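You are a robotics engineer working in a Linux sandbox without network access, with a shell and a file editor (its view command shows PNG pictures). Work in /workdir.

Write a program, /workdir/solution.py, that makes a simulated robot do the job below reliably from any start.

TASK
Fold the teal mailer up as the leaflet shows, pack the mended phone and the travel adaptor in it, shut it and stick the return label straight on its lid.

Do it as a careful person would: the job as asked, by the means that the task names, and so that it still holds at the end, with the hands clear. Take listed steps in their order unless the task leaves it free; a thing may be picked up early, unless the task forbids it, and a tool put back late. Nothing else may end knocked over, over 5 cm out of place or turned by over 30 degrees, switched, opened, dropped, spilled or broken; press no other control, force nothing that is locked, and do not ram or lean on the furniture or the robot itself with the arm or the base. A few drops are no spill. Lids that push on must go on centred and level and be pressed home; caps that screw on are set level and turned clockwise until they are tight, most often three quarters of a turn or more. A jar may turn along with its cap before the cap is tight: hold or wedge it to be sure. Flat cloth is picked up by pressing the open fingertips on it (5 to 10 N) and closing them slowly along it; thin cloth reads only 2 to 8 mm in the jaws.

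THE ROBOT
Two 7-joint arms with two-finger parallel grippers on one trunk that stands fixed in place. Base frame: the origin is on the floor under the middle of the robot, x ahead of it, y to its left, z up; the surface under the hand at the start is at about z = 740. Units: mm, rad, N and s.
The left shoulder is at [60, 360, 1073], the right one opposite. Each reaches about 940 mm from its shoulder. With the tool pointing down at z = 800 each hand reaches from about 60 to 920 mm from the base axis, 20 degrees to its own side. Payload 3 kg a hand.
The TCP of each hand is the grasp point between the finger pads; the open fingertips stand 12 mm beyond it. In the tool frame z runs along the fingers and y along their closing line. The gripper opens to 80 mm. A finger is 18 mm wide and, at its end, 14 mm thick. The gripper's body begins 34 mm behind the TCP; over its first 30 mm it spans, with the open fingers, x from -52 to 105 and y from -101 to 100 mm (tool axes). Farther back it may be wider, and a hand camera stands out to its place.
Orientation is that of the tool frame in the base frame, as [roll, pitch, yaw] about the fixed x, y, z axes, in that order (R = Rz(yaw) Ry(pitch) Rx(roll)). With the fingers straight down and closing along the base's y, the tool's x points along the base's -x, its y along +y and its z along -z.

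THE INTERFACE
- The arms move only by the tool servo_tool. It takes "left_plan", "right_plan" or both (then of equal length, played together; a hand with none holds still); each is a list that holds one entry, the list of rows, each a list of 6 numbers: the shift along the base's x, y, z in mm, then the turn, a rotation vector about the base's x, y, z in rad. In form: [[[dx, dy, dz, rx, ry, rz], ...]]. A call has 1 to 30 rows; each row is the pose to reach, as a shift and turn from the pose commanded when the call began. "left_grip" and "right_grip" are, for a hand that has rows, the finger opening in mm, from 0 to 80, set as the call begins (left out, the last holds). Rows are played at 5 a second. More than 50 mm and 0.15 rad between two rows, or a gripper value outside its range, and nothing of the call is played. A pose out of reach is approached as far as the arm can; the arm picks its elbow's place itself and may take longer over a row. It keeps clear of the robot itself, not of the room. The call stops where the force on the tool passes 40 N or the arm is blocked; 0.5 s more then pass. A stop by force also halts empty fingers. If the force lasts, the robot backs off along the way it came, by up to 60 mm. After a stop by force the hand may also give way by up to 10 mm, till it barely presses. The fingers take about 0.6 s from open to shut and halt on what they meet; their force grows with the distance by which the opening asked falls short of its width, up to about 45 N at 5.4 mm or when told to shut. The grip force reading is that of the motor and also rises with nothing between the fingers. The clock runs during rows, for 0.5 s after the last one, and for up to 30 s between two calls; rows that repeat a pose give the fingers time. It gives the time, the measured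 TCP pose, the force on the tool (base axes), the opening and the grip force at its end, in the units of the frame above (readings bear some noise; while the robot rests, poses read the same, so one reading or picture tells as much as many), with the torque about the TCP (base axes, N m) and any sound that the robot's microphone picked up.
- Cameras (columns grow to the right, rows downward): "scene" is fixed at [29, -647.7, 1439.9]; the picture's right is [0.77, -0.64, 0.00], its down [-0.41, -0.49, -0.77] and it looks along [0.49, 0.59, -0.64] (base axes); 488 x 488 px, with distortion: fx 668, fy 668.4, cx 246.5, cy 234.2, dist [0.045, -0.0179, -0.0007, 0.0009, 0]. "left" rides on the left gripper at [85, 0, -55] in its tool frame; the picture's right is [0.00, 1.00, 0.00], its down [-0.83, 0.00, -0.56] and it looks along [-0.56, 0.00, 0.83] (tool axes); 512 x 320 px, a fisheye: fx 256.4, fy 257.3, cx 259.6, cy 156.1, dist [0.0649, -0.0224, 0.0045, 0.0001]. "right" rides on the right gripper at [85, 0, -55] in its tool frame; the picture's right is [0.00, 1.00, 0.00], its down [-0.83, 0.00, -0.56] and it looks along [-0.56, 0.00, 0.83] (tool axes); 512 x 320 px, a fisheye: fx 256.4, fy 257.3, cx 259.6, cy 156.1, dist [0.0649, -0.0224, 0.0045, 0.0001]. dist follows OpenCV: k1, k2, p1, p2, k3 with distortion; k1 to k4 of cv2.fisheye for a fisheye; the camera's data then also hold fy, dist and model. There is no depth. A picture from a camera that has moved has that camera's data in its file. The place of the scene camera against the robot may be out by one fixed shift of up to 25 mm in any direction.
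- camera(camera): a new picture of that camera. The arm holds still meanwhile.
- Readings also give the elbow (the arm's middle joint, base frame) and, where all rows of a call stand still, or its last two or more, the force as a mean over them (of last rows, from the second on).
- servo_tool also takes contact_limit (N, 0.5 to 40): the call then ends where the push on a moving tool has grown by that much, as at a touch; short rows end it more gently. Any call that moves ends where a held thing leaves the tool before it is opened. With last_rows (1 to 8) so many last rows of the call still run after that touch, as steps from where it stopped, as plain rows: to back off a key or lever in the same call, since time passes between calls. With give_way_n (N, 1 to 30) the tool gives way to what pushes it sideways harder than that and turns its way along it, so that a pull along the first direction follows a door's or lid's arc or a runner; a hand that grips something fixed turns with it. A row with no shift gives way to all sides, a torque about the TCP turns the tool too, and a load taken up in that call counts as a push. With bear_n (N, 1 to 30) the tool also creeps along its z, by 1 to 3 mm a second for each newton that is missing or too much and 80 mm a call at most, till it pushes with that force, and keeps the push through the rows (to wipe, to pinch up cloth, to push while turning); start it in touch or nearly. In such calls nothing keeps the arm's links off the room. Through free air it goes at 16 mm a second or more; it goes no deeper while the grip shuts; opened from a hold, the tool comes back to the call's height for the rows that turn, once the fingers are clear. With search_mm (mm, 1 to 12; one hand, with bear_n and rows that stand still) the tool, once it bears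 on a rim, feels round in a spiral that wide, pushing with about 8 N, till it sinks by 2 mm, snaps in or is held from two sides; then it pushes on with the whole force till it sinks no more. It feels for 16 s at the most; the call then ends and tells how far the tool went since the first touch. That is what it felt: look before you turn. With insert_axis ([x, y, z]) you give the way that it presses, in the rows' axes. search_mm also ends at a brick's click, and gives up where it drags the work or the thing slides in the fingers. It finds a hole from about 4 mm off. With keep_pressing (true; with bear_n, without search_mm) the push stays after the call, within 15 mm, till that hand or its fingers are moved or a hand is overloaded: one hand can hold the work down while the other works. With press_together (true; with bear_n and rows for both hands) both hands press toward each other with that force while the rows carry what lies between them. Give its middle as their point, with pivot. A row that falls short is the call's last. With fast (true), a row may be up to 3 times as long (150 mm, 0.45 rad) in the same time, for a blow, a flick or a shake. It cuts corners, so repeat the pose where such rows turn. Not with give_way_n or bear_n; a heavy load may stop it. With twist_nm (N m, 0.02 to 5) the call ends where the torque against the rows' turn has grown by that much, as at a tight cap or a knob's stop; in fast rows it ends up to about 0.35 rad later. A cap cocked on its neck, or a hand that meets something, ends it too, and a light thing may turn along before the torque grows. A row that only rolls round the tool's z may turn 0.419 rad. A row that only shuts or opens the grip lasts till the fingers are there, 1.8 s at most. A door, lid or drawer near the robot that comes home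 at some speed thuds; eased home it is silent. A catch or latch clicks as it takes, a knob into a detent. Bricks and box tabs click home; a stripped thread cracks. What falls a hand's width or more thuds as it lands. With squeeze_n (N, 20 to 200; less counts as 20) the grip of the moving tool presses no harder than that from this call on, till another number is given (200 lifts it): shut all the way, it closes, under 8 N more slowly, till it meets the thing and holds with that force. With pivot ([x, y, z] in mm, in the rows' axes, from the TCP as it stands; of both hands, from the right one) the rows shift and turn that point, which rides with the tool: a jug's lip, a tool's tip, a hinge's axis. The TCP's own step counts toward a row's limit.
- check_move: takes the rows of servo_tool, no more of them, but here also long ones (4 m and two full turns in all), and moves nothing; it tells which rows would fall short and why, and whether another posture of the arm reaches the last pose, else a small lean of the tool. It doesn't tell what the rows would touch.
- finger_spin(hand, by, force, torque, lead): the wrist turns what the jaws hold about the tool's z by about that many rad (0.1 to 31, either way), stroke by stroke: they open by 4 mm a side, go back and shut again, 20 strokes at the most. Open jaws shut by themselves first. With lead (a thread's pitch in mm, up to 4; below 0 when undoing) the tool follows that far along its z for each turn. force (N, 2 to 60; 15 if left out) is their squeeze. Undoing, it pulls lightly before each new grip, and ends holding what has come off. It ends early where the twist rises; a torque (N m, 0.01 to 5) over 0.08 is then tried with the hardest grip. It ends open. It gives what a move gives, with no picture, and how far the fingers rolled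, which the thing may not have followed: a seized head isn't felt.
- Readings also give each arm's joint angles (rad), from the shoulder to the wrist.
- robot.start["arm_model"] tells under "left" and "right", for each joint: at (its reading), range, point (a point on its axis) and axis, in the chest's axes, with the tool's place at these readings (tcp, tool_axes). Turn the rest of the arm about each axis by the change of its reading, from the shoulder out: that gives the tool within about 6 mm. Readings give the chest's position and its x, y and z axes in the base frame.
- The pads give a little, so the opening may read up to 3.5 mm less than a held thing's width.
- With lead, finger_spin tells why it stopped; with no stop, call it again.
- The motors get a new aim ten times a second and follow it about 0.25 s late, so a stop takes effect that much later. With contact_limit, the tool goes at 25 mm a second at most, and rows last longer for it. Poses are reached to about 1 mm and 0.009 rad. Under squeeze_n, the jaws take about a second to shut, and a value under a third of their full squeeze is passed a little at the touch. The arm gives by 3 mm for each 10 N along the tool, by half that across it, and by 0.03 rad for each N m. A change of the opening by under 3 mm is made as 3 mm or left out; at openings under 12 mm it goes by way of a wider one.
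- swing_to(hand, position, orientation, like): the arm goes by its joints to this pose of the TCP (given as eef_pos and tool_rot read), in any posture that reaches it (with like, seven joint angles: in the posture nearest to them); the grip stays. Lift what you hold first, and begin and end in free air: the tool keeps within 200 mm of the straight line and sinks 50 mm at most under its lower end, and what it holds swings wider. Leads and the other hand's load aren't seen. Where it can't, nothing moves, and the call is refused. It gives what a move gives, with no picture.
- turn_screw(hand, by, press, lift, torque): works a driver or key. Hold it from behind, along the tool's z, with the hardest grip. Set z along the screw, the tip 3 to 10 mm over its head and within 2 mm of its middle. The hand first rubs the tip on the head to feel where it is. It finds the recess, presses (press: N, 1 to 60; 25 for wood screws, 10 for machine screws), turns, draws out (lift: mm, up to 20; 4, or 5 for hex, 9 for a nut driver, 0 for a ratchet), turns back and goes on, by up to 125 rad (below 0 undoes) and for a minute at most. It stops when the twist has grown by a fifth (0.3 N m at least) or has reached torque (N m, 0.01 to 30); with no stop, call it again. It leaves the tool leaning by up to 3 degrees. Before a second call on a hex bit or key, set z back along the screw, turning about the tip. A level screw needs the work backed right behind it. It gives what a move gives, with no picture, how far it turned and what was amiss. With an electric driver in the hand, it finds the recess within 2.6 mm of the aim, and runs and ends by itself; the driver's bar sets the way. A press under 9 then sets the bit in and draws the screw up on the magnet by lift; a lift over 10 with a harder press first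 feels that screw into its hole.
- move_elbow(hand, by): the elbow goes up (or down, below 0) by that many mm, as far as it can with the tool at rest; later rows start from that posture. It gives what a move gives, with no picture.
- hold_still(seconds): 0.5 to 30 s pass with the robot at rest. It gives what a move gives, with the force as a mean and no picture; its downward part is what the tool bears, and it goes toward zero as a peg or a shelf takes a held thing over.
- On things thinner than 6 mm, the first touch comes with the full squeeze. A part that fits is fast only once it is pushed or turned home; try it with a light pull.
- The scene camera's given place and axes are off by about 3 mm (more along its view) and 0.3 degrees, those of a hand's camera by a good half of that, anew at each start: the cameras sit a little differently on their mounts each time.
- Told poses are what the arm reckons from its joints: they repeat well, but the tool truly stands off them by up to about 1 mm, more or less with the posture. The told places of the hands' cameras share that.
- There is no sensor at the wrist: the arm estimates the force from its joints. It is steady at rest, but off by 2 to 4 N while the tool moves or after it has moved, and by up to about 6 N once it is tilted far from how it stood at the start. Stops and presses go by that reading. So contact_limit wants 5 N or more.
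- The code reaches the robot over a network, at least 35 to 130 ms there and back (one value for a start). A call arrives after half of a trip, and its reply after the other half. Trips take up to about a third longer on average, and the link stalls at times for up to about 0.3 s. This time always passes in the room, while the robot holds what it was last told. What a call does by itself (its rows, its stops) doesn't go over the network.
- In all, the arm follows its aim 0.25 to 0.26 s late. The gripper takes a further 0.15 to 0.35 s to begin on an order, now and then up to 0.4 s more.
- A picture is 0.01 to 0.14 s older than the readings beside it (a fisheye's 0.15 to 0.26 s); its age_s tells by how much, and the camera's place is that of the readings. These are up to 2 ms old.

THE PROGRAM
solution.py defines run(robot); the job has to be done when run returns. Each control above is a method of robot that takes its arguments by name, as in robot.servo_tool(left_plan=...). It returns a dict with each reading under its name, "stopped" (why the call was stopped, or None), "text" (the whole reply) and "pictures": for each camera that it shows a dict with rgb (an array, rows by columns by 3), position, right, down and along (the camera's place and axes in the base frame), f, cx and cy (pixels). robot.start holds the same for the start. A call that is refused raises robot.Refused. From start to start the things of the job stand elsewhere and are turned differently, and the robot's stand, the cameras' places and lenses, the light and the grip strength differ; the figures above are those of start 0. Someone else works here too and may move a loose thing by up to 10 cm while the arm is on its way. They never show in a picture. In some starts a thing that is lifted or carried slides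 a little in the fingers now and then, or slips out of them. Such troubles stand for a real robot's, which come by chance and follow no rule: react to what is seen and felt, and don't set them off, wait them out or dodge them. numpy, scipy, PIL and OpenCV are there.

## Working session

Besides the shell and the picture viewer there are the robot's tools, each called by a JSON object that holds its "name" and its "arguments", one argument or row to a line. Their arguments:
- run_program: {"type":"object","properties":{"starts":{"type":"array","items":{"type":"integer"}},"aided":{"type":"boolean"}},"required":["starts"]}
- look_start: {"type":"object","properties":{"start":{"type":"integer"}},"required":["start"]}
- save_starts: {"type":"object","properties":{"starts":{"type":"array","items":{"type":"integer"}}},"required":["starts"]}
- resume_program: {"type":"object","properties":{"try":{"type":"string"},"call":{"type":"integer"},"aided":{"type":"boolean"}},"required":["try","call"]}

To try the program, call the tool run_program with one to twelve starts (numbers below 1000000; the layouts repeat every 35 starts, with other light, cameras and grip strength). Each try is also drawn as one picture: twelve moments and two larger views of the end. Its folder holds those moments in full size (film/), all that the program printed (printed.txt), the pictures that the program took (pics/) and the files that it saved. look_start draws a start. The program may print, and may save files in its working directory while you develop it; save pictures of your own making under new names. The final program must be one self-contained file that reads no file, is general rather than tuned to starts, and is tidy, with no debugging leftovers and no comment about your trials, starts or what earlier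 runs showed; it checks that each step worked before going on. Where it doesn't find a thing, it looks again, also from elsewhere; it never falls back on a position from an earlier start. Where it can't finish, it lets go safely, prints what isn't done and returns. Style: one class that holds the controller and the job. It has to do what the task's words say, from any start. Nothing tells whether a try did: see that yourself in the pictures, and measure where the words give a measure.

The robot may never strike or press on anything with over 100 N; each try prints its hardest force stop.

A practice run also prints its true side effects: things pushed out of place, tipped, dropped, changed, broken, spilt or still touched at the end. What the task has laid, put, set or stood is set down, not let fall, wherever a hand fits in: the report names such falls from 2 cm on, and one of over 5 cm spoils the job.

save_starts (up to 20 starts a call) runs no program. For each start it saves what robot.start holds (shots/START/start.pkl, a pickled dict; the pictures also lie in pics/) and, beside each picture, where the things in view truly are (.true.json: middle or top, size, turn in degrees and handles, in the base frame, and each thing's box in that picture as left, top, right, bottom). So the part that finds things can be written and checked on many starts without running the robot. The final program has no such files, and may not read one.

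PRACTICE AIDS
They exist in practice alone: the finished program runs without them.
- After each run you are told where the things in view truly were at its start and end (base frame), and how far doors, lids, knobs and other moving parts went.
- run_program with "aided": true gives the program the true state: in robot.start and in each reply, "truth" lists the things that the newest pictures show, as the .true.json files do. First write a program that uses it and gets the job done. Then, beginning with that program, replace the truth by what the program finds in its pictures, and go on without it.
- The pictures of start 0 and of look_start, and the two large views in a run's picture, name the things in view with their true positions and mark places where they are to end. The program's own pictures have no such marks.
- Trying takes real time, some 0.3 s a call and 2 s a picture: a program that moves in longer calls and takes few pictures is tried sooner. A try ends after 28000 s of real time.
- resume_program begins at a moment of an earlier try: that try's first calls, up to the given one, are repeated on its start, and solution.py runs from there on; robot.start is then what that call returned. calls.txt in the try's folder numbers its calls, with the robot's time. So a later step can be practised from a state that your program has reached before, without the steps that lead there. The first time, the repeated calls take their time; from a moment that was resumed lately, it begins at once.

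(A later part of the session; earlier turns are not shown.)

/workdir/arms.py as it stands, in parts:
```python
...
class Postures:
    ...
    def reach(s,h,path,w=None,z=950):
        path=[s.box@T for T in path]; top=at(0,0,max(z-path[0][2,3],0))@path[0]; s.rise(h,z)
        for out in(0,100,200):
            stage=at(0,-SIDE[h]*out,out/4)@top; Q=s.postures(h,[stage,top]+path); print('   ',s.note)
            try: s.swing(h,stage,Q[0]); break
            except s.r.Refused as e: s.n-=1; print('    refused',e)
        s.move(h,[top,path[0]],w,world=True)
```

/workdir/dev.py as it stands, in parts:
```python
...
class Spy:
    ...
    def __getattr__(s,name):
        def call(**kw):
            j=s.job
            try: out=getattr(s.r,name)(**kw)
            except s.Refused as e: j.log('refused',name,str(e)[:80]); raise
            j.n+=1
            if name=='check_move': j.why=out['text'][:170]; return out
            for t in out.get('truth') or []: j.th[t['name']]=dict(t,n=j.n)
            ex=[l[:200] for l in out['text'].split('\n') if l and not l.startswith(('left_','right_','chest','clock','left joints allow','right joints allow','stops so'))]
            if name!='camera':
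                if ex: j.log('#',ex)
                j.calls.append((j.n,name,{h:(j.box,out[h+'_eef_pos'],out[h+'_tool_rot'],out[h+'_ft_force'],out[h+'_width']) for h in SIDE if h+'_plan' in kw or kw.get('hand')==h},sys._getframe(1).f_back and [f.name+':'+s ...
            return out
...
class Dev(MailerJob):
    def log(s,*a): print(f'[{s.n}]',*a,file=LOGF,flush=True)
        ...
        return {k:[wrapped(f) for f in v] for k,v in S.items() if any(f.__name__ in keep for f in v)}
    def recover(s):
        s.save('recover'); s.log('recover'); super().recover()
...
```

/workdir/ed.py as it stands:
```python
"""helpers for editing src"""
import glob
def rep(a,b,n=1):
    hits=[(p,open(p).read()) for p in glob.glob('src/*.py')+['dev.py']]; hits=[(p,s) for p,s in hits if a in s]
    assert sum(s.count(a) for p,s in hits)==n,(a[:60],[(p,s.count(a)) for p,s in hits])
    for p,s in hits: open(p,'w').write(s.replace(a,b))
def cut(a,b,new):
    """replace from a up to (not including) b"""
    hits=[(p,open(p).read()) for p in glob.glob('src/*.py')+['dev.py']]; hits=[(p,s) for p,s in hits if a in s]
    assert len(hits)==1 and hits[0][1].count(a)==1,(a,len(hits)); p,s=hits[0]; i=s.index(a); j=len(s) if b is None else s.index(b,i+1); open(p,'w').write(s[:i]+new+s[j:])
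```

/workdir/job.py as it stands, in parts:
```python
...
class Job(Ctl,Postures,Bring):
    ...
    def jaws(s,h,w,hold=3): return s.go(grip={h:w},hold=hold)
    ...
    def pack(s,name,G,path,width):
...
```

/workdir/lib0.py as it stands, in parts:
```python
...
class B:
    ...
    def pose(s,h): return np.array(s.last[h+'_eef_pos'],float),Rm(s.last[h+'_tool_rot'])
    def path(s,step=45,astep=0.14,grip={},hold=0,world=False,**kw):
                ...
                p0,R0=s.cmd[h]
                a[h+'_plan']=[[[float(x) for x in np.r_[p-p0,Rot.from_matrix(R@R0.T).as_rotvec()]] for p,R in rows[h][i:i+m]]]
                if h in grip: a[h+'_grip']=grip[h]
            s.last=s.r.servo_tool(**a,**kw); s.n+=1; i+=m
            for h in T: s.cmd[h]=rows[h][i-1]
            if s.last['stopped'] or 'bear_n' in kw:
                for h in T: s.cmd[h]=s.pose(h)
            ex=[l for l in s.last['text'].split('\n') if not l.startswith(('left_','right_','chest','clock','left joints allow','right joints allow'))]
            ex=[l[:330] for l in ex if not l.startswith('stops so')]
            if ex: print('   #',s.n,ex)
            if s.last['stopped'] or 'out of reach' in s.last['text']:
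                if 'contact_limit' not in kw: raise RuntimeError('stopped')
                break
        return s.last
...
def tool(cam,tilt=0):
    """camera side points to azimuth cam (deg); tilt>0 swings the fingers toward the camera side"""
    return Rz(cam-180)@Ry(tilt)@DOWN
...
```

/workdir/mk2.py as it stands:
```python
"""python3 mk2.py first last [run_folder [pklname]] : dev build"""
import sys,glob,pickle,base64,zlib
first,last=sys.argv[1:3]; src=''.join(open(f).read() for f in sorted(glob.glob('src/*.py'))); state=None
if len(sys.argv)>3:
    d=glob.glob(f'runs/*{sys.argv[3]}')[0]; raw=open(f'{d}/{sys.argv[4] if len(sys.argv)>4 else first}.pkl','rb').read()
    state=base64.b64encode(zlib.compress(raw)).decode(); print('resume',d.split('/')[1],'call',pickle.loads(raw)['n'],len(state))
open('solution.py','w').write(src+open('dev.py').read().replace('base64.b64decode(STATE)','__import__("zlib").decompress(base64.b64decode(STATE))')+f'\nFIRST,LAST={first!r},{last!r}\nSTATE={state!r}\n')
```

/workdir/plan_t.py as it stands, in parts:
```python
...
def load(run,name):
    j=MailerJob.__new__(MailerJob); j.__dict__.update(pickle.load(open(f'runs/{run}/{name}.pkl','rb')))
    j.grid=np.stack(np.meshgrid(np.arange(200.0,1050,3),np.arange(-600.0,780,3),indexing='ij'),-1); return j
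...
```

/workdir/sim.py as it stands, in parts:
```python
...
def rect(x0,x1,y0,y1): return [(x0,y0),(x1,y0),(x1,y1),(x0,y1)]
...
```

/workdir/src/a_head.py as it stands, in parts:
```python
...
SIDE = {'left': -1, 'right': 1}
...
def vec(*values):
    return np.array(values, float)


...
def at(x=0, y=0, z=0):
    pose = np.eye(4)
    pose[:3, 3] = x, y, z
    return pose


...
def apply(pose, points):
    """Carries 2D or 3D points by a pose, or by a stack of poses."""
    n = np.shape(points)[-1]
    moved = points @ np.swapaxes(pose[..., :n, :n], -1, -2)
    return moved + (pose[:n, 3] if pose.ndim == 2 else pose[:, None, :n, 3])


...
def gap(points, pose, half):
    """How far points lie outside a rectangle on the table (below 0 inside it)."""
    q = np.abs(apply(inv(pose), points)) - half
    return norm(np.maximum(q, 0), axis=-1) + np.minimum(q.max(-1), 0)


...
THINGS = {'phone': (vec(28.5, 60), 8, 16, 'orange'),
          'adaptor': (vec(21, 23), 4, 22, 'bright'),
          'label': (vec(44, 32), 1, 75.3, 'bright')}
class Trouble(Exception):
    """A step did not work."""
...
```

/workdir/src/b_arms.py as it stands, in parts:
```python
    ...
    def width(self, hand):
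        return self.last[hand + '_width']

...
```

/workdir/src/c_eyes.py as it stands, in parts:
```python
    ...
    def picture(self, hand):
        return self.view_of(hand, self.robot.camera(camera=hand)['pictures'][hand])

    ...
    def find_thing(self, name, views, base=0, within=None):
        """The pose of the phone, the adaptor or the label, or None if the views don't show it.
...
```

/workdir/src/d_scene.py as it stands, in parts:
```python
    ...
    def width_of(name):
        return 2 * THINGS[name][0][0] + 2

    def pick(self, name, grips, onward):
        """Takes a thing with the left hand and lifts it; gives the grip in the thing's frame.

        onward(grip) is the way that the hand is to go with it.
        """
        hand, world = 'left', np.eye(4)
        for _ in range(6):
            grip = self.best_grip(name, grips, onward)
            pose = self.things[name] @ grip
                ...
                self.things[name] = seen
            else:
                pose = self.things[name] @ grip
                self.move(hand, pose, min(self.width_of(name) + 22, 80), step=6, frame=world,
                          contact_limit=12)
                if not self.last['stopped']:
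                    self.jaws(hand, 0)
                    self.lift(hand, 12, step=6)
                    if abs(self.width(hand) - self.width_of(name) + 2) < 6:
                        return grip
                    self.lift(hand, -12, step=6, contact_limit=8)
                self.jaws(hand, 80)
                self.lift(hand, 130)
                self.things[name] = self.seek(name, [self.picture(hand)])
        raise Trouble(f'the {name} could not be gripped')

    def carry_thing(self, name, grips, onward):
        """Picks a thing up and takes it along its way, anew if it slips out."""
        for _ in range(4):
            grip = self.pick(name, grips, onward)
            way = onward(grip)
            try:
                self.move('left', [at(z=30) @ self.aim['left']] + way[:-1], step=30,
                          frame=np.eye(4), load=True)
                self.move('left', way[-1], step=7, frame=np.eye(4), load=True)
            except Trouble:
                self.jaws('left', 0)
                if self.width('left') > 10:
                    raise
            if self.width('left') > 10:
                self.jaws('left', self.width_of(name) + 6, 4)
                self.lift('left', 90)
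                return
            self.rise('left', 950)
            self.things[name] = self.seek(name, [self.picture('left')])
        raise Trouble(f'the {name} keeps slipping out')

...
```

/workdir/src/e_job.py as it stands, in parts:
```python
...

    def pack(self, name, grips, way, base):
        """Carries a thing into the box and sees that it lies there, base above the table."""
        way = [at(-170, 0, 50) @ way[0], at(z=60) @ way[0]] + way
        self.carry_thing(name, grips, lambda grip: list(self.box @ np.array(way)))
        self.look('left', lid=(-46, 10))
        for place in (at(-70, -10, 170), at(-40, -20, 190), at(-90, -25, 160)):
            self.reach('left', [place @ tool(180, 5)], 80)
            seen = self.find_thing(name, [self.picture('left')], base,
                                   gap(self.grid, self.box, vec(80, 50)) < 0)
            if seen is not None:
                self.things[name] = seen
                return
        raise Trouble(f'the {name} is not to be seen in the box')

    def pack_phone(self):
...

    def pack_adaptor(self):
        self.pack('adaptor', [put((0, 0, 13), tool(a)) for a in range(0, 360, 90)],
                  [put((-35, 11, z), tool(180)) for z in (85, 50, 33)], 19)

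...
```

{"name": "resume_program", "arguments": {
  "try": "144_start2108",
  "call": 426,
  "aided": true
}}

```text
start 2108: the program ran to its end; ended at 773 s after 25 calls; force stops 1, the hardest at 50 N; side effects: ret box front is still touched; ret phone is still touched; picture: runs/146_start2108/film.png
truly, at the start (base frame, mm): teal mailer middle [571.0, -22.0, 741.0], turned -53.0 degrees; mended phone middle [704.0, 385.0, 748.0], turned 152.0 degrees; teal mailer inside top [574.0, -19.0, 743.0], turned -53.0 degrees; travel adaptor middle [498.0, 217.0, 751.0], turned -85.0 degrees; return label middle [687.0, -243.0, 815.0], turned -118.0 degrees; label feeder middle [732.0, -267.0, 777.0], turned -118.0 degrees; teal mailer right front ear middle [569.0, -157.0, 741.0], turned to -0.0 degrees (shut 90.0, open 0.0); teal mailer right inner wall middle [683.0, -173.0, 741.0], turned to -0.0 degrees (shut 90.0, open 0.0); teal mailer right wall top middle [663.0, -146.0, 741.0], turned to -0.0 degrees (shut 90.0, open 0.0); teal mailer left lid wing middle [643.0, 156.0, 741.0], turned to 0.0 degrees (shut 90.0, open 0.0); teal mailer right outer wall middle [642.0, -118.0, 741.0], turned to -0.0 degrees (shut 90.0, open 0.0); teal mailer left back ear middle [572.0, 113.0, 741.0], turned to 0.0 degrees (shut 90.0, open 0.0); teal mailer left inner wall middle [458.0, 130.0, 741.0], turned to -0.0 degrees (shut 90.0, open 0.0); teal mailer left wall top middle [479.0, 103.0, 741.0], turned to -0.0 degrees (shut 90.0, open 0.0); teal mailer front wall middle [504.0, -71.0, 741.0], turned to 0.0 degrees (shut 90.0, open 0.0); teal mailer left outer wall middle [499.0, 75.0, 741.0], turned to -0.0 degrees (shut 90.0, open 0.0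)
truly, at the end (base frame, mm): teal mailer middle [530.0, 79.0, 742.0], turned -90.0 degrees; mended phone middle [530.0, 152.0, 822.0], turned 0.0 degrees; travel adaptor middle [704.0, 473.0, 751.0], turned 180.0 degrees; return label middle [687.0, -243.0, 815.0], turned -118.0 degrees; teal mailer left wall top middle [530.0, 164.0, 805.0], turned to 90.1 degrees (shut 90.0, open 0.0); teal mailer right front ear middle [501.0, -6.0, 771.0], turned to 89.4 degrees (shut 90.0, open 0.0); teal mailer front wall middle [479.0, 79.0, 773.0], turned to 90.3 degrees (shut 90.0, open 0.0); teal mailer right inner wall middle [530.0, -3.0, 774.0], turned to 90.2 degrees (shut 90.0, open 0.0); teal mailer left inner wall middle [530.0, 160.0, 774.0], turned to 89.3 degrees (shut 90.0, open 0.0); teal mailer right wall top middle [530.0, -6.0, 805.0], turned to 89.2 degrees (shut 90.0, open 0.0); teal mailer right outer wall middle [530.0, -10.0, 773.0], turned to 89.6 degrees (shut 90.0, open 0.0); teal mailer left outer wall middle [530.0, 167.0, 773.0], turned to 89.6 degrees (shut 90.0, open 0.0); teal mailer left front ear middle [501.0, 164.0, 771.0], turned to 89.4 degrees (shut 90.0, open 0.0); teal mailer right back ear middle [559.0, -6.0, 772.0], turned to 89.4 degrees (shut 90.0, open 0.0); teal mailer back wall middle [582.0, 79.0, 773.0], turned to 89.3 degrees (shut 90.0, open 0.0); teal mailer left lid wing middle [618.0, 179.0, 839.0], turned to -1.0 degrees (shut 90.0, open 0.0)
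truly, parts that move: teal mailer right front ear turns from 90 (shut) to 0 (open) degrees: -0 at the start, -0.4 to 137 on the way, 89.4 at the end; teal mailer right inner wall turns from 90 (shut) to 0 (open) degrees: -0 at the start, -0 to 112.1 on the way, 90.2 at the end; teal mailer right wall top turns from 90 (shut) to 0 (open) degrees: -0 at the start, -0 to 89.3 on the way, 89.2 at the end; teal mailer left lid wing turns from 90 (shut) to 0 (open) degrees: 0 at the start, -14.4 to 2.9 on the way, -1 at the end; teal mailer right outer wall turns from 90 (shut) to 0 (open) degrees: -0 at the start, -1.8 to 90.4 on the way, 89.6 at the end; teal mailer left back ear turns from 90 (shut) to 0 (open) degrees: 0 at the start, -0.1 to 145.3 on the way, 89.4 at the end; teal mailer left inner wall turns from 90 (shut) to 0 (open) degrees: -0 at the start, -0 to 110.2 on the way, 89.3 at the end; teal mailer left wall top turns from 90 (shut) to 0 (open) degrees: -0 at the start, -0 to 99.3 on the way, 90.1 at the end
The mailer is folded, packed, shut and labelled.
```

```bash
cd /workdir && cp final_v1.py solution.py; cut -c1-200 runs/146_start2108/log.txt
```

```text
[1] lifted phone in hand [21.7  0.1  6.1] True tips [-311.5  277.4   18.9] -1 56.5 41.0 [ 1.2 -0.2 -2.6] [ 0.8 -1.6  3.7]
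[3] 0 phone in hand [21.5  0.2  6.2] True tips [-305.3  253.4   56.8] -17 56.5 40.8 [ 2.  -1.6 -4.2] [ 1.5 -1.2  1.9]
[5] 3 phone in hand [22.   0.1  5.1] True tips [-296.5  216.6   68.1] -41 56.5 41.3 [ 2.3 -3.  -1.7] [ 1.7 -1.4  1.5]
[7] 6 phone in hand [22.8 -0.   6.6] True tips [-287.4  179.9   80.7] -65 56.5 41.0 [ 3.8 -3.9 -1.7] [ 1.6 -1.1  2.5]
[9] 9 phone in hand [22.7  0.6  5.6] True tips [-277.6  143.1   92.3] -89 56.5 40.9 [ 1.5 -3.  -2.1] [ 1.4 -1.   2. ]
[11] 12 phone in hand [22.2 -0.   6.7] True tips [-268.1  105.8  104.2] -113 56.5 41.0 [ 3.  -1.7 -0.2] [ 1.1 -0.5  0.8]
[13] 15 phone in hand [22.  -0.9  5.3] True tips [-260.2   69.   115.8] -137 56.5 41.1 [ 0.7 -2.8 -1.9] [ 1.3 -0.4  0.7]
[15] 18 phone in hand [23.1 -0.1  5.2] True tips [-249.9   30.9  127.6] -161 56.5 41.2 [ 2.1 -1.9 -2.7] [ 0.8 -0.2  1.4]
[17] 21 phone in hand [22.  -0.7  5.1] True tips [-226.6    0.6  138.5] 180 56.5 40.8 [ 2.4 -0.4 -1.9] [ 1.1 -0.4  1.1]
[19] 24 phone in hand [22.8 -0.   5.3] True tips [-136.8    0.9  143.7] 180 56.5 41.3 [ 2.  -2.4 -0.4] [ 1.1 -0.6  1.4]
[21] 27 phone in hand [22.3 -0.2  5.2] True tips [-72.3   0.1 121.6] 180 56.5 40.9 [ 1.3 -2.6 -1.1] [ 1.1 -0.5  1.3]
[23] 30 phone in hand [22.5 -0.5  5.9] True tips [-54.    0.4  75.3] 180 56.5 41.0 [ 2.4 -1.2 -0.6] [ 1.  -0.7  2.4]
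[25] 33 phone in hand [22.7 -0.5  5.3] True tips [-50.9   0.4  73.7] 180 56.5 40.8 [ 1.6 -2.1 -1.1] [ 0.8 -0.6  2.6]
```

```bash
cd /workdir && python3 - <<'E'
import glob,json,numpy as np
from PIL import Image
out=[]
for r in ('144_start2108','144_start2103'):
    for f in sorted(glob.glob(f'runs/{r}/pics/*_left.png')):
        a=np.asarray(Image.open(f).convert('RGB')).astype(float); j=json.load(open(f[:-3]+'json'))
        m=(a[...,0]>1.6*a[...,1])&(a[...,0]>60)
        if m.sum()>1200 and j['position'][2]<950:
            ys,xs=np.nonzero(m); print(f,np.round(j['position']),np.round(j['along'],2),m.sum(),np.percentile(ys,[1,99]),np.percentile(xs,[1,99]))
E
```

```text
runs/144_start2108/pics/030_left.png [650. 275. 922.] [ 0.25  0.5  -0.83] 1796 [ 87. 213.] [222. 300.]
runs/144_start2108/pics/032_left.png [648. 278. 843.] [ 0.26  0.5  -0.83] 3726 [141. 283.] [198. 321.]
runs/144_start2108/pics/042_left.png [808. 314. 901.] [ 0.    0.57 -0.82] 1931 [ 95. 226.] [217. 303.]
runs/144_start2108/pics/062_left.png [704. 558. 904.] [-0.   -0.56 -0.83] 2213 [105. 220.] [345. 439.]
runs/144_start2108/pics/471_left.png [806. 290. 904.] [ 0.01  0.72 -0.69] 1374 [ 76. 186.] [218. 298.]
runs/144_start2108/pics/473_left.png [806. 290. 826.] [ 0.01  0.72 -0.69] 2993 [134.   251.08] [191. 324.]
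runs/144_start2103/pics/030_left.png [777. 206. 922.] [ 0.22  0.52 -0.82] 2099 [ 86. 213.] [221. 299.]
runs/144_start2103/pics/032_left.png [775. 207. 844.] [ 0.23  0.52 -0.82] 4346 [141. 284.] [197. 320.]
runs/144_start2103/pics/042_left.png [657. 470. 902.] [ 0.56  0.   -0.83] 2417 [ 94. 229.] [217. 303.]
runs/144_start2103/pics/062_left.png [698. 366. 903.] [ 0.56  0.   -0.83] 3066 [ 42. 194.] [355. 455.]
runs/144_start2103/pics/449_left.png [634. 473. 904.] [ 0.72 -0.01 -0.69] 2210 [ 70. 187.] [217. 298.]
runs/144_start2103/pics/451_left.png [633. 473. 826.] [ 0.72 -0.01 -0.69] 4568 [150. 260.] [196. 316.]
```

```bash
cd /workdir && cat > e1.py <<'E'
exec(open('ed.py').read())
rep('''    def pick(self, name, grips, onward):''','''    def sits_well(self, name, grip):
        """Whether a thing is in the left jaws, and the phone sticks out no farther than meant."""
        if abs(self.width('left') - self.width_of(name) + 2) >= 6:
            return False
        if name != 'phone':
            return True
        beyond = np.array(list(product(range(-40, 41, 2), range(70, 130, 3), [0])))
        points = apply(self.pose('left') @ inv(grip), beyond * np.sign(grip[1, 0]))
        return (self.sample([self.picture('left')], 'orange', points) > 0.2).mean() < 0.03

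    def in_box(self, name):
        return (self.folds.get('left inner', 0) > 70
                and gap(self.things[name][:2, 3], self.box, vec(88, 53)) < 0)

    def pick(self, name, grips, onward):''')
rep("""                    if abs(self.width(hand) - self.width_of(name) + 2) < 6:
""","""                    if self.sits_well(name, grip):
""")
rep("""        for _ in range(4):
            grip = self.pick(name, grips, onward)
""","""        for _ in range(4):
            if self.in_box(name):
                return
            grip = self.pick(name, grips, onward)
""")
rep("""                self.jaws('left', self.width_of(name) + 6, 4)
""","""                self.jaws('left', self.width_of(name) + 6, 4)
                self.things[name] = way[-1] @ inv(grip)
""")
rep("""        for place in (at(-70, -10, 170), at(-40, -20, 190), at(-90, -25, 160)):
            self.reach('left', [place @ tool(180, 5)], 80)
            seen = self.find_thing(name, [self.picture('left')], base,
                                   gap(self.grid, self.box, vec(80, 50)) < 0)
            if seen is not None:
                self.things[name] = seen
                return
        raise Trouble(f'the {name} is not to be seen in the box')
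""","""        inside, corners = vec(80, 50), THINGS[name][0] * np.array(rect(-1, 1, -1, 1))
        for place in (at(-70, -10, 170), at(-40, -20, 190), at(-90, -25, 160)):
            self.reach('left', [place @ tool(180, 5)], 80)
            views = [self.picture('left')]
            for base in bases:
                seen = self.find_thing(name, views, base, gap(self.grid, self.box, inside) < 0)
                if seen is not None and gap(apply(seen, corners), self.box, inside).max() < 6:
                    self.things[name] = seen
                    return
        raise Trouble(f'the {name} is not seen lying in the box')
""")
rep("""    def pack(self, name, grips, way, base):
        \"\"\"Carries a thing into the box and sees that it lies there, base above the table.\"\"\"""","""    def pack(self, name, grips, way, bases):
        \"\"\"Carries a thing into the box and sees that it lies there, on one of these heights.\"\"\"""")
rep("way, 3)\n\n    def pack_adaptor","way, [3])\n\n    def pack_adaptor")
rep("for z in (85, 50, 33)], 19)","for z in (85, 50, 33)], [19, 3])")
rep("""    def recover(s):""","""    def sits_well(s,name,grip):
        r=super().sits_well(name,grip); s.log('sits well',name,r,getattr(s,'or_',None)); return r
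    def sample(s,views,colour,points):
        r=super().sample(views,colour,points)
        if colour=='orange' and len(points)<2000: s.or_=(round(float((r>0.2).mean()),3),round(float(np.isnan(r).mean()),2),round(float(np.nan_to_num(r).max()),2))
        return r
    def recover(s):""")
rep("""                if ex: j.log('#',ex)""","""                if ex: j.log('#',ex,*([np.array(out[h+'_joint angles']).round(2).tolist() for h in SIDE] if 'reach' in out['text'] else []))""")
rep("ex=[l[:200] for l","ex=[l[:330] for l")
E
python3 e1.py && python3 mk2.py survey stick_label && python3 -c "import solution"
```

```text
(no output)
```

{"name": "run_program", "arguments": {
  "starts": [2108,2117,2123,1049,1046],
  "aided": true
}}

```text
start 2108: the program ran to its end; ended at 789 s after 463 calls; force stops 6, the hardest at 60 N; side effects: none; picture: runs/147_start2108/film.png
truly, at the start (base frame, mm): teal mailer middle [571.0, -22.0, 741.0], turned -53.0 degrees; mended phone middle [704.0, 385.0, 748.0], turned 152.0 degrees; teal mailer inside top [574.0, -19.0, 743.0], turned -53.0 degrees; travel adaptor middle [498.0, 217.0, 751.0], turned -85.0 degrees; return label middle [687.0, -243.0, 815.0], turned -118.0 degrees; label feeder middle [732.0, -267.0, 777.0], turned -118.0 degrees; teal mailer right front ear middle [569.0, -157.0, 741.0], turned to -0.0 degrees (shut 90.0, open 0.0); teal mailer right inner wall middle [683.0, -173.0, 741.0], turned to -0.0 degrees (shut 90.0, open 0.0); teal mailer right wall top middle [663.0, -146.0, 741.0], turned to -0.0 degrees (shut 90.0, open 0.0); teal mailer left lid wing middle [643.0, 156.0, 741.0], turned to 0.0 degrees (shut 90.0, open 0.0); teal mailer right outer wall middle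 [642.0, -118.0, 741.0], turned to -0.0 degrees (shut 90.0, open 0.0); teal mailer left back ear middle [572.0, 113.0, 741.0], turned to 0.0 degrees (shut 90.0, open 0.0); teal mailer left inner wall middle [458.0, 130.0, 741.0], turned to -0.0 degrees (shut 90.0, open 0.0); teal mailer left wall top middle [479.0, 103.0, 741.0], turned to -0.0 degrees (shut 90.0, open 0.0); teal mailer front wall middle [504.0, -71.0, 741.0], turned to 0.0 degrees (shut 90.0, open 0.0); teal mailer left outer wall middle [499.0, 75.0, 741.0], turned to -0.0 degrees (shut 90.0, open 0.0)
truly, at the end (base frame, mm): teal mailer middle [580.0, 134.0, 741.0], turned -100.0 degrees; mended phone middle [651.0, 477.0, 748.0], turned 89.0 degrees; teal mailer inside top [584.0, 133.0, 743.0], turned -100.0 degrees; travel adaptor middle [516.0, 474.0, 751.0], turned -90.0 degrees; return label middle [687.0, -243.0, 815.0], turned -118.0 degrees; teal mailer tuck flap middle [693.0, 114.0, 921.0], turned to 0.1 degrees (shut 90.0, open 0.0); teal mailer right inner wall middle [562.0, 29.0, 806.0], turned to 68.7 degrees (shut 90.0, open 0.0); teal mailer right lid wing middle [651.0, 20.0, 848.0], turned to -2.7 degrees (shut 90.0, open 0.0); teal mailer lid middle [667.0, 119.0, 848.0], turned to -0.2 degrees (shut 90.0, open 0.0); teal mailer left front ear middle [536.0, 236.0, 777.0], turned to 67.8 degrees (shut 90.0, open 0.0); teal mailer right front ear middle [506.0, 56.0, 778.0], turned to 79.2 degrees (shut 90.0, open 0.0); teal mailer right wall top middle [557.0, 2.0, 789.0], turned to 40.1 degrees (shut 90.0, open 0.0); teal mailer left lid wing middle [686.0, 217.0, 848.0], turned to -3.6 degrees (shut 90.0, open 0.0); teal mailer front wall middle [506.0, 146.0, 762.0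], turned to 40.9 degrees (shut 90.0, open 0.0); teal mailer right back ear middle [605.0, 41.0, 777.0], turned to 83.5 degrees (shut 90.0, open 0.0); teal mailer right outer wall middle [561.0, 25.0, 764.0], turned to 44.9 degrees (shut 90.0, open 0.0)
truly, parts that move: teal mailer right front ear turns from 90 (shut) to 0 (open) degrees: -0 at the start, -0.6 to 136.4 on the way, 79.2 at the end; teal mailer right inner wall turns from 90 (shut) to 0 (open) degrees: -0 at the start, -0.1 to 116.3 on the way, 68.7 at the end; teal mailer right wall top turns from 90 (shut) to 0 (open) degrees: -0 at the start, -0.1 to 72.3 on the way, 40.1 at the end; teal mailer left lid wing turns from 90 (shut) to 0 (open) degrees: 0 at the start, -15.9 to 3.1 on the way, -3.6 at the end; teal mailer right outer wall turns from 90 (shut) to 0 (open) degrees: -0 at the start, -1.7 to 90.4 on the way, 44.9 at the end; teal mailer left back ear turns from 90 (shut) to 0 (open) degrees: 0 at the start, -0.2 to 145.3 on the way, 80.5 at the end; teal mailer left inner wall turns from 90 (shut) to 0 (open) degrees: -0 at the start, -0 to -0 on the way, 0 at the end; teal mailer left wall top turns from 90 (shut) to 0 (open) degrees: -0 at the start, -0 to 0.1 on the way, 0.1 at the end
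Trouble while trying to lock the right wall: the right tab does not click home
Trouble while trying to lock the right wall: a pose is out of reach
Trouble while trying to lock the right wall: a pose is out of reach
Not done: lock the right wall, lock the left wall, open the lid wide, pack the phone, pack the adaptor, fold the left wing, fold the right wing, tuck the flap in, press the lid home, stick the label on

start 2117: the program ran to its end; ended at 1192 s after 722 calls; force stops 2, the hardest at 52 N; side effects: none; picture: runs/147_start2117/film.png
truly, at the start (base frame, mm): teal mailer middle [639.0, 68.0, 741.0], turned -34.0 degrees; mended phone middle [595.0, 367.0, 748.0], turned 40.0 degrees; teal mailer inside top [641.0, 71.0, 743.0], turned -34.0 degrees; travel adaptor middle [694.0, 434.0, 751.0], turned -179.0 degrees; return label middle [475.0, -165.0, 815.0], turned -80.0 degrees; label feeder middle [525.0, -155.0, 777.0], turned -80.0 degrees; teal mailer front wall middle [593.0, -1.0, 741.0], turned to 0.0 degrees (shut 90.0, open 0.0); teal mailer left front ear middle [504.0, 60.0, 741.0], turned to -0.0 degrees (shut 90.0, open 0.0); teal mailer right front ear middle [683.0, -59.0, 741.0], turned to -0.0 degrees (shut 90.0, open 0.0); teal mailer left lid wing middle [647.0, 260.0, 741.0], turned to 0.0 degrees (shut 90.0, open 0.0); teal mailer left outer wall middle [539.0, 135.0, 741.0], turned to -0.0 degrees (shut 90.0, open 0.0); teal mailer left wall top middle [510.0, 154.0, 741.0], turned to -0.0 degrees (shut 90.0, open 0.0); teal mailer left back ear middle [595.0, 196.0, 741.0], turned to 0.0 degrees (shut 90.0, open 0.0); teal mailer left inner wall middle [482.0, 173.0, 741.0], turned to -0.0 degrees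 (shut 90.0, open 0.0); teal mailer right outer wall middle [739.0, 1.0, 741.0], turned to -0.0 degrees (shut 90.0, open 0.0); teal mailer right wall top middle [768.0, -18.0, 741.0], turned to -0.0 degrees (shut 90.0, open 0.0)
truly, at the end (base frame, mm): teal mailer middle [534.0, 160.0, 741.0], turned -91.0 degrees; return label middle [533.0, 142.0, 804.0], turned -92.0 degrees; label feeder middle [524.0, -156.0, 777.0], turned -79.0 degrees; teal mailer left wall top middle [536.0, 245.0, 805.0], turned to 89.6 degrees (shut 90.0, open 0.0); teal mailer left outer wall middle [537.0, 248.0, 773.0], turned to 89.6 degrees (shut 90.0, open 0.0); teal mailer left lid wing middle [538.0, 237.0, 779.0], turned to 90.4 degrees (shut 90.0, open 0.0); teal mailer left inner wall middle [536.0, 241.0, 774.0], turned to 89.8 degrees (shut 90.0, open 0.0); teal mailer lid middle [535.0, 160.0, 802.0], turned to 91.5 degrees (shut 90.0, open 0.0); teal mailer back wall middle [585.0, 159.0, 773.0], turned to 91.2 degrees (shut 90.0, open 0.0); teal mailer front wall middle [482.0, 161.0, 773.0], turned to 89.2 degrees (shut 90.0, open 0.0); teal mailer tuck flap middle [485.0, 161.0, 772.0], turned to 88.1 degrees (shut 90.0, open 0.0); laptop disk middle [568.0, -475.0, 797.0], turned 0.0 degrees; teal mailer right wall top middle [532.0, 75.0, 805.0], turned to 88.9 degrees (shut 90.0, open 0.0); drive stand middle [568.0, -475.0, 754.0], turned 0.0 degrees; teal mailer right outer wall middle [532.0, 71.0, 773.0], turned to 89.6 degrees (shut 90.0, open 0.0); teal mailer right lid wing middle [534.0, 83.0, 779.0], turned to 90.5 degrees (shut 90.0, open 0.0)
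truly, parts that move: teal mailer front wall turns from 90 (shut) to 0 (open) degrees: 0 at the start, -0.4 to 123.3 on the way, 89.2 at the end; teal mailer left front ear turns from 90 (shut) to 0 (open) degrees: -0 at the start, -0.3 to 149.2 on the way, 89.4 at the end; teal mailer right front ear turns from 90 (shut) to 0 (open) degrees: -0 at the start, -0.7 to 136.2 on the way, 89.4 at the end; teal mailer left lid wing turns from 90 (shut) to 0 (open) degrees: 0 at the start, -13.9 to 172 on the way, 90.4 at the end; teal mailer left outer wall turns from 90 (shut) to 0 (open) degrees: -0 at the start, -0 to 90.4 on the way, 89.6 at the end; teal mailer left wall top turns from 90 (shut) to 0 (open) degrees: -0 at the start, -0 to 99.4 on the way, 89.6 at the end; teal mailer left back ear turns from 90 (shut) to 0 (open) degrees: 0 at the start, -0.8 to 146.4 on the way, 89.5 at the end; teal mailer left inner wall turns from 90 (shut) to 0 (open) degrees: -0 at the start, -0 to 109.9 on the way, 89.8 at the end
The mailer is folded, packed, shut and labelled.

start 2123: the program ran to its end; ended at 1195 s after 719 calls; force stops 2, the hardest at 56 N; side effects: none; picture: runs/147_start2123/film.png
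truly, at the start (base frame, mm): teal mailer middle [603.0, 12.0, 741.0], turned -50.0 degrees; mended phone middle [787.0, 362.0, 748.0], turned -97.0 degrees; teal mailer inside top [606.0, 15.0, 743.0], turned -50.0 degrees; travel adaptor middle [543.0, 318.0, 751.0], turned -178.0 degrees; return label middle [753.0, -197.0, 815.0], turned -117.0 degrees; teal mailer right front ear middle [609.0, -123.0, 741.0], turned to -0.0 degrees (shut 90.0, open 0.0); teal mailer right outer wall middle [680.0, -80.0, 741.0], turned to -0.0 degrees (shut 90.0, open 0.0); teal mailer right wall top middle [702.0, -107.0, 741.0], turned to -0.0 degrees (shut 90.0, open 0.0); teal mailer right inner wall middle [724.0, -133.0, 741.0], turned to -0.0 degrees (shut 90.0, open 0.0); teal mailer front wall middle [539.0, -41.0, 741.0], turned to 0.0 degrees (shut 90.0, open 0.0); label feeder middle [799.0, -220.0, 777.0], turned -117.0 degrees; teal mailer right back ear middle [734.0, -18.0, 741.0], turned to 0.0 degrees (shut 90.0, open 0.0); teal mailer back wall middle [666.0, 65.0, 741.0], turned to -0.0 degrees (shut 90.0, open 0.0); teal mailer left inner wall middle [481.0, 156.0, 741.0], turned to -0.0 degrees (shut 90.0, open 0.0); teal mailer left front ear middle [471.0, 42.0, 741.0], turned to -0.0 degrees (shut 90.0, open 0.0); teal mailer left wall top middle [503.0, 131.0, 741.0], turned to -0.0 degrees (shut 90.0, open 0.0)
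truly, at the end (base frame, mm): teal mailer middle [532.0, 118.0, 741.0], turned -91.0 degrees; return label middle [532.0, 98.0, 804.0], turned -90.0 degrees; teal mailer left wall top middle [534.0, 203.0, 804.0], turned to 92.6 degrees (shut 90.0, open 0.0); teal mailer left outer wall middle [534.0, 207.0, 773.0], turned to 89.6 degrees (shut 90.0, open 0.0); teal mailer left lid wing middle [536.0, 194.0, 779.0], turned to 91.5 degrees (shut 90.0, open 0.0); teal mailer left inner wall middle [534.0, 199.0, 774.0], turned to 86.7 degrees (shut 90.0, open 0.0); teal mailer lid middle [532.0, 118.0, 802.0], turned to 91.5 degrees (shut 90.0, open 0.0); teal mailer back wall middle [583.0, 117.0, 773.0], turned to 91.2 degrees (shut 90.0, open 0.0); teal mailer front wall middle [480.0, 119.0, 773.0], turned to 89.2 degrees (shut 90.0, open 0.0); teal mailer tuck flap middle [483.0, 119.0, 772.0], turned to 88.1 degrees (shut 90.0, open 0.0); teal mailer right wall top middle [530.0, 33.0, 805.0], turned to 89.6 degrees (shut 90.0, open 0.0); label feeder middle [799.0, -220.0, 777.0], turned -117.0 degrees; teal mailer right outer wall middle [530.0, 30.0, 773.0], turned to 89.6 degrees (shut 90.0, open 0.0); teal mailer right inner wall middle [530.0, 37.0, 774.0], turned to 89.7 degrees (shut 90.0, open 0.0); teal mailer right lid wing middle [532.0, 41.0, 779.0], turned to 90.3 degrees (shut 90.0, open 0.0); laptop disk middle [618.0, -525.0, 797.0], turned 0.0 degrees
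truly, parts that move: teal mailer right front ear turns from 90 (shut) to 0 (open) degrees: -0 at the start, -0.5 to 133.6 on the way, 89.4 at the end; teal mailer right outer wall turns from 90 (shut) to 0 (open) degrees: -0 at the start, -1.6 to 90.4 on the way, 89.6 at the end; teal mailer right wall top turns from 90 (shut) to 0 (open) degrees: -0 at the start, -0.1 to 90.1 on the way, 89.6 at the end; teal mailer right inner wall turns from 90 (shut) to 0 (open) degrees: -0 at the start, -0.1 to 114.8 on the way, 89.7 at the end; teal mailer front wall turns from 90 (shut) to 0 (open) degrees: 0 at the start, 0 to 123.7 on the way, 89.2 at the end; teal mailer right back ear turns from 90 (shut) to 0 (open) degrees: 0 at the start, -0.4 to 146.2 on the way, 89.5 at the end; teal mailer back wall turns from 90 (shut) to 0 (open) degrees: -0 at the start, -1 to 137.1 on the way, 91.2 at the end; teal mailer left inner wall turns from 90 (shut) to 0 (open) degrees: -0 at the start, -0 to 108.7 on the way, 86.7 at the end
The mailer is folded, packed, shut and labelled.

start 1049: the program ran to its end; ended at 1172 s after 700 calls; force stops 2, the hardest at 53 N; side effects: none; picture: runs/147_start1049/film.png
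truly, at the start (base frame, mm): teal mailer middle [553.0, 53.0, 741.0], turned -116.0 degrees; mended phone middle [717.0, 467.0, 748.0], turned 159.0 degrees; teal mailer inside top [557.0, 51.0, 743.0], turned -116.0 degrees; travel adaptor middle [838.0, 291.0, 751.0], turned 175.0 degrees; return label middle [775.0, -127.0, 815.0], turned -128.0 degrees; teal mailer right inner wall middle [470.0, -117.0, 741.0], turned to -0.0 degrees (shut 90.0, open 0.0); teal mailer right wall top middle [485.0, -86.0, 741.0], turned to -0.0 degrees (shut 90.0, open 0.0); teal mailer right back ear middle [579.0, -79.0, 741.0], turned to 0.0 degrees (shut 90.0, open 0.0); teal mailer right outer wall middle [500.0, -55.0, 741.0], turned to -0.0 degrees (shut 90.0, open 0.0); teal mailer right lid wing middle [657.0, -109.0, 741.0], turned to 0.0 degrees (shut 90.0, open 0.0); teal mailer right front ear middle [433.0, -8.0, 741.0], turned to -0.0 degrees (shut 90.0, open 0.0); teal mailer back wall middle [628.0, 17.0, 741.0], turned to -0.0 degrees (shut 90.0, open 0.0); teal mailer lid middle [701.0, -19.0, 741.0], turned to -0.0 degrees (shut 90.0, open 0.0); teal mailer front wall middle [479.0, 89.0, 741.0], turned to 0.0 degrees (shut 90.0, open 0.0); label feeder middle [816.0, -158.0, 777.0], turned -128.0 degrees; teal mailer tuck flap middle [771.0, -53.0, 741.0], turned to -0.0 degrees (shut 90.0, open 0.0)
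truly, at the end (base frame, mm): teal mailer middle [533.0, 191.0, 741.0], turned -92.0 degrees; return label middle [532.0, 173.0, 804.0], turned -92.0 degrees; teal mailer left wall top middle [537.0, 277.0, 805.0], turned to 90.0 degrees (shut 90.0, open 0.0); teal mailer left outer wall middle [537.0, 280.0, 773.0], turned to 89.6 degrees (shut 90.0, open 0.0); teal mailer left lid wing middle [538.0, 268.0, 779.0], turned to 91.4 degrees (shut 90.0, open 0.0); teal mailer left inner wall middle [537.0, 273.0, 774.0], turned to 89.3 degrees (shut 90.0, open 0.0); teal mailer lid middle [534.0, 191.0, 802.0], turned to 91.5 degrees (shut 90.0, open 0.0); teal mailer back wall middle [584.0, 190.0, 773.0], turned to 91.2 degrees (shut 90.0, open 0.0); teal mailer front wall middle [482.0, 193.0, 773.0], turned to 89.2 degrees (shut 90.0, open 0.0); teal mailer tuck flap middle [485.0, 193.0, 772.0], turned to 88.1 degrees (shut 90.0, open 0.0); teal mailer right wall top middle [530.0, 106.0, 805.0], turned to 88.0 degrees (shut 90.0, open 0.0); teal mailer right lid wing middle [532.0, 114.0, 779.0], turned to 89.9 degrees (shut 90.0, open 0.0); label feeder middle [816.0, -158.0, 777.0], turned -128.0 degrees; teal mailer right inner wall middle [530.0, 110.0, 774.0], turned to 91.4 degrees (shut 90.0, open 0.0); teal mailer right outer wall middle [530.0, 103.0, 773.0], turned to 89.6 degrees (shut 90.0, open 0.0); laptop disk middle [618.0, -525.0, 797.0], turned 0.0 degrees
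truly, parts that move: teal mailer right inner wall turns from 90 (shut) to 0 (open) degrees: -0 at the start, -0.1 to 127.5 on the way, 91.4 at the end; teal mailer right wall top turns from 90 (shut) to 0 (open) degrees: -0 at the start, -0.1 to 89 on the way, 88 at the end; teal mailer right back ear turns from 90 (shut) to 0 (open) degrees: 0 at the start, 0 to 144 on the way, 89.5 at the end; teal mailer right outer wall turns from 90 (shut) to 0 (open) degrees: -0 at the start, -0.3 to 90.5 on the way, 89.6 at the end; teal mailer right lid wing turns from 90 (shut) to 0 (open) degrees: 0 at the start, -13.4 to 172 on the way, 89.9 at the end; teal mailer right front ear turns from 90 (shut) to 0 (open) degrees: -0 at the start, -0.4 to 134.4 on the way, 89.4 at the end; teal mailer back wall turns from 90 (shut) to 0 (open) degrees: -0 at the start, -2 to 134.3 on the way, 91.2 at the end; teal mailer lid turns from 90 (shut) to 0 (open) degrees: -0 at the start, -65.2 to 91.5 on the way, 91.5 at the end
Trouble while trying to fold the right wing: a pose is out of reach
The mailer is folded, packed, shut and labelled.

start 1046: the program ran to its end; ended at 1116 s after 702 calls; force stops 1, the hardest at 50 N; side effects: none; picture: runs/147_start1046/film.png
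truly, at the start (base frame, mm): teal mailer middle [559.0, 95.0, 741.0], turned -85.0 degrees; mended phone middle [440.0, 311.0, 748.0], turned 17.0 degrees; teal mailer inside top [563.0, 95.0, 743.0], turned -85.0 degrees; travel adaptor middle [573.0, 496.0, 751.0], turned 6.0 degrees; return label middle [439.0, -282.0, 815.0], turned -62.0 degrees; teal mailer right front ear middle [488.0, -20.0, 741.0], turned to -0.0 degrees (shut 90.0, open 0.0); teal mailer right outer wall middle [570.0, -25.0, 741.0], turned to -0.0 degrees (shut 90.0, open 0.0); teal mailer right wall top middle [573.0, -59.0, 741.0], turned to -0.0 degrees (shut 90.0, open 0.0); teal mailer right inner wall middle [576.0, -93.0, 741.0], turned to -0.0 degrees (shut 90.0, open 0.0); teal mailer left inner wall middle [542.0, 283.0, 741.0], turned to -0.0 degrees (shut 90.0, open 0.0); teal mailer front wall middle [477.0, 87.0, 741.0], turned to 0.0 degrees (shut 90.0, open 0.0); teal mailer left wall top middle [545.0, 249.0, 741.0], turned to -0.0 degrees (shut 90.0, open 0.0); teal mailer right back ear middle [650.0, -5.0, 741.0], turned to 0.0 degrees (shut 90.0, open 0.0); label feeder middle [484.0, -258.0, 777.0], turned -62.0 degrees; teal mailer left outer wall middle [548.0, 214.0, 741.0], turned to -0.0 degrees (shut 90.0, open 0.0); teal mailer left front ear middle [468.0, 195.0, 741.0], turned to -0.0 degrees (shut 90.0, open 0.0)
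truly, at the end (base frame, mm): teal mailer middle [533.0, 72.0, 741.0], turned -92.0 degrees; return label middle [533.0, 50.0, 804.0], turned -93.0 degrees; label feeder middle [484.0, -258.0, 777.0], turned -62.0 degrees; teal mailer left wall top middle [537.0, 158.0, 804.0], turned to 91.6 degrees (shut 90.0, open 0.0); teal mailer left outer wall middle [537.0, 161.0, 773.0], turned to 89.6 degrees (shut 90.0, open 0.0); teal mailer left lid wing middle [538.0, 149.0, 779.0], turned to 90.2 degrees (shut 90.0, open 0.0); teal mailer left inner wall middle [536.0, 154.0, 774.0], turned to 87.7 degrees (shut 90.0, open 0.0); teal mailer right wall top middle [529.0, -13.0, 805.0], turned to 87.0 degrees (shut 90.0, open 0.0); teal mailer lid middle [533.0, 72.0, 802.0], turned to 91.5 degrees (shut 90.0, open 0.0); laptop disk middle [518.0, -525.0, 797.0], turned 0.0 degrees; teal mailer right outer wall middle [529.0, -16.0, 773.0], turned to 89.6 degrees (shut 90.0, open 0.0); teal mailer right inner wall middle [529.0, -9.0, 774.0], turned to 92.3 degrees (shut 90.0, open 0.0); teal mailer right lid wing middle [531.0, -4.0, 779.0], turned to 90.5 degrees (shut 90.0, open 0.0); teal mailer front wall middle [481.0, 75.0, 773.0], turned to 89.2 degrees (shut 90.0, open 0.0); teal mailer tuck flap middle [484.0, 74.0, 772.0], turned to 88.1 degrees (shut 90.0, open 0.0); teal mailer back wall middle [584.0, 70.0, 773.0], turned to 91.2 degrees (shut 90.0, open 0.0)
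truly, parts that move: teal mailer right front ear turns from 90 (shut) to 0 (open) degrees: -0 at the start, -0.8 to 136.8 on the way, 89.4 at the end; teal mailer right outer wall turns from 90 (shut) to 0 (open) degrees: -0 at the start, -1.7 to 90.5 on the way, 89.6 at the end; teal mailer right wall top turns from 90 (shut) to 0 (open) degrees: -0 at the start, -0 to 88.6 on the way, 87 at the end; teal mailer right inner wall turns from 90 (shut) to 0 (open) degrees: -0 at the start, -0 to 131.6 on the way, 92.3 at the end; teal mailer left inner wall turns from 90 (shut) to 0 (open) degrees: -0 at the start, -0 to 108.8 on the way, 87.7 at the end; teal mailer front wall turns from 90 (shut) to 0 (open) degrees: 0 at the start, -0.2 to 122.8 on the way, 89.2 at the end; teal mailer left wall top turns from 90 (shut) to 0 (open) degrees: -0 at the start, -0 to 99.3 on the way, 91.6 at the end; teal mailer right back ear turns from 90 (shut) to 0 (open) degrees: 0 at the start, -0.8 to 144.6 on the way, 89.5 at the end
Trouble while trying to stick the label on: a pose is out of reach
The mailer is folded, packed, shut and labelled.
```

```bash
cd /workdir && ls && wc -l src/*.py && ls runs | tail -20 && cat mkfinal.sh
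```

```text
arms.py
bring.py
cal_t.py
cl.py
clr.py
ctl.py
dev.py
devlib.py
e1.py
e2.py
e3.py
e4.py
e5.py
ed.py
exp.py
exp1.py
final_v1.py
fitc.py
foot.py
g1.py
g2.py
hy_t.py
jl.py
job.py
job_D.py
job_h2.py
job_keep.py
job_s10.py
job_s11.py
job_s7a.py
job_s7b.py
job_s8a.py
job_s9a.py
job_s9b.py
job_tent.py
job_v1.py
kin.py
lg.py
lg.sh
lib0.py
loc.py
mk.py
mk2.py
mkfinal.sh
mom.py
mont.py
ms.py
ms_t.py
o.sh
off.py
oo.sh
pics
plan_t.py
plan_u.py
po_t.py
runs
shots
sim.py
sm.py
solution.py
src
src_bak1
src_bak2
start0
t1.py
t10.py
t2.py
t3.py
t3x.py
t4.py
t5.py
t6.py
t7.py
t8.py
t9.py
t_ear.py
t_vis.py
t_vis2.py
tr.py
trace.py
truth.py
v
vis.py
  177 src/a_head.py
  251 src/b_arms.py
  283 src/c_eyes.py
  379 src/d_scene.py
  787 src/e_job.py
 1877 total
143_start1052
144_start2103
144_start2104
144_start2105
144_start2108
144_start2109
144_start2110
144_start2114
144_start2117
144_start2119
144_start2121
144_start2123
144_start2127
145_start2108
146_start2108
147_start1046
147_start1049
147_start2108
147_start2117
147_start2123
cat src/*.py | sed "s/robot.start.get('arm_model')/robot.start['arm_model']/" > solution.py
```

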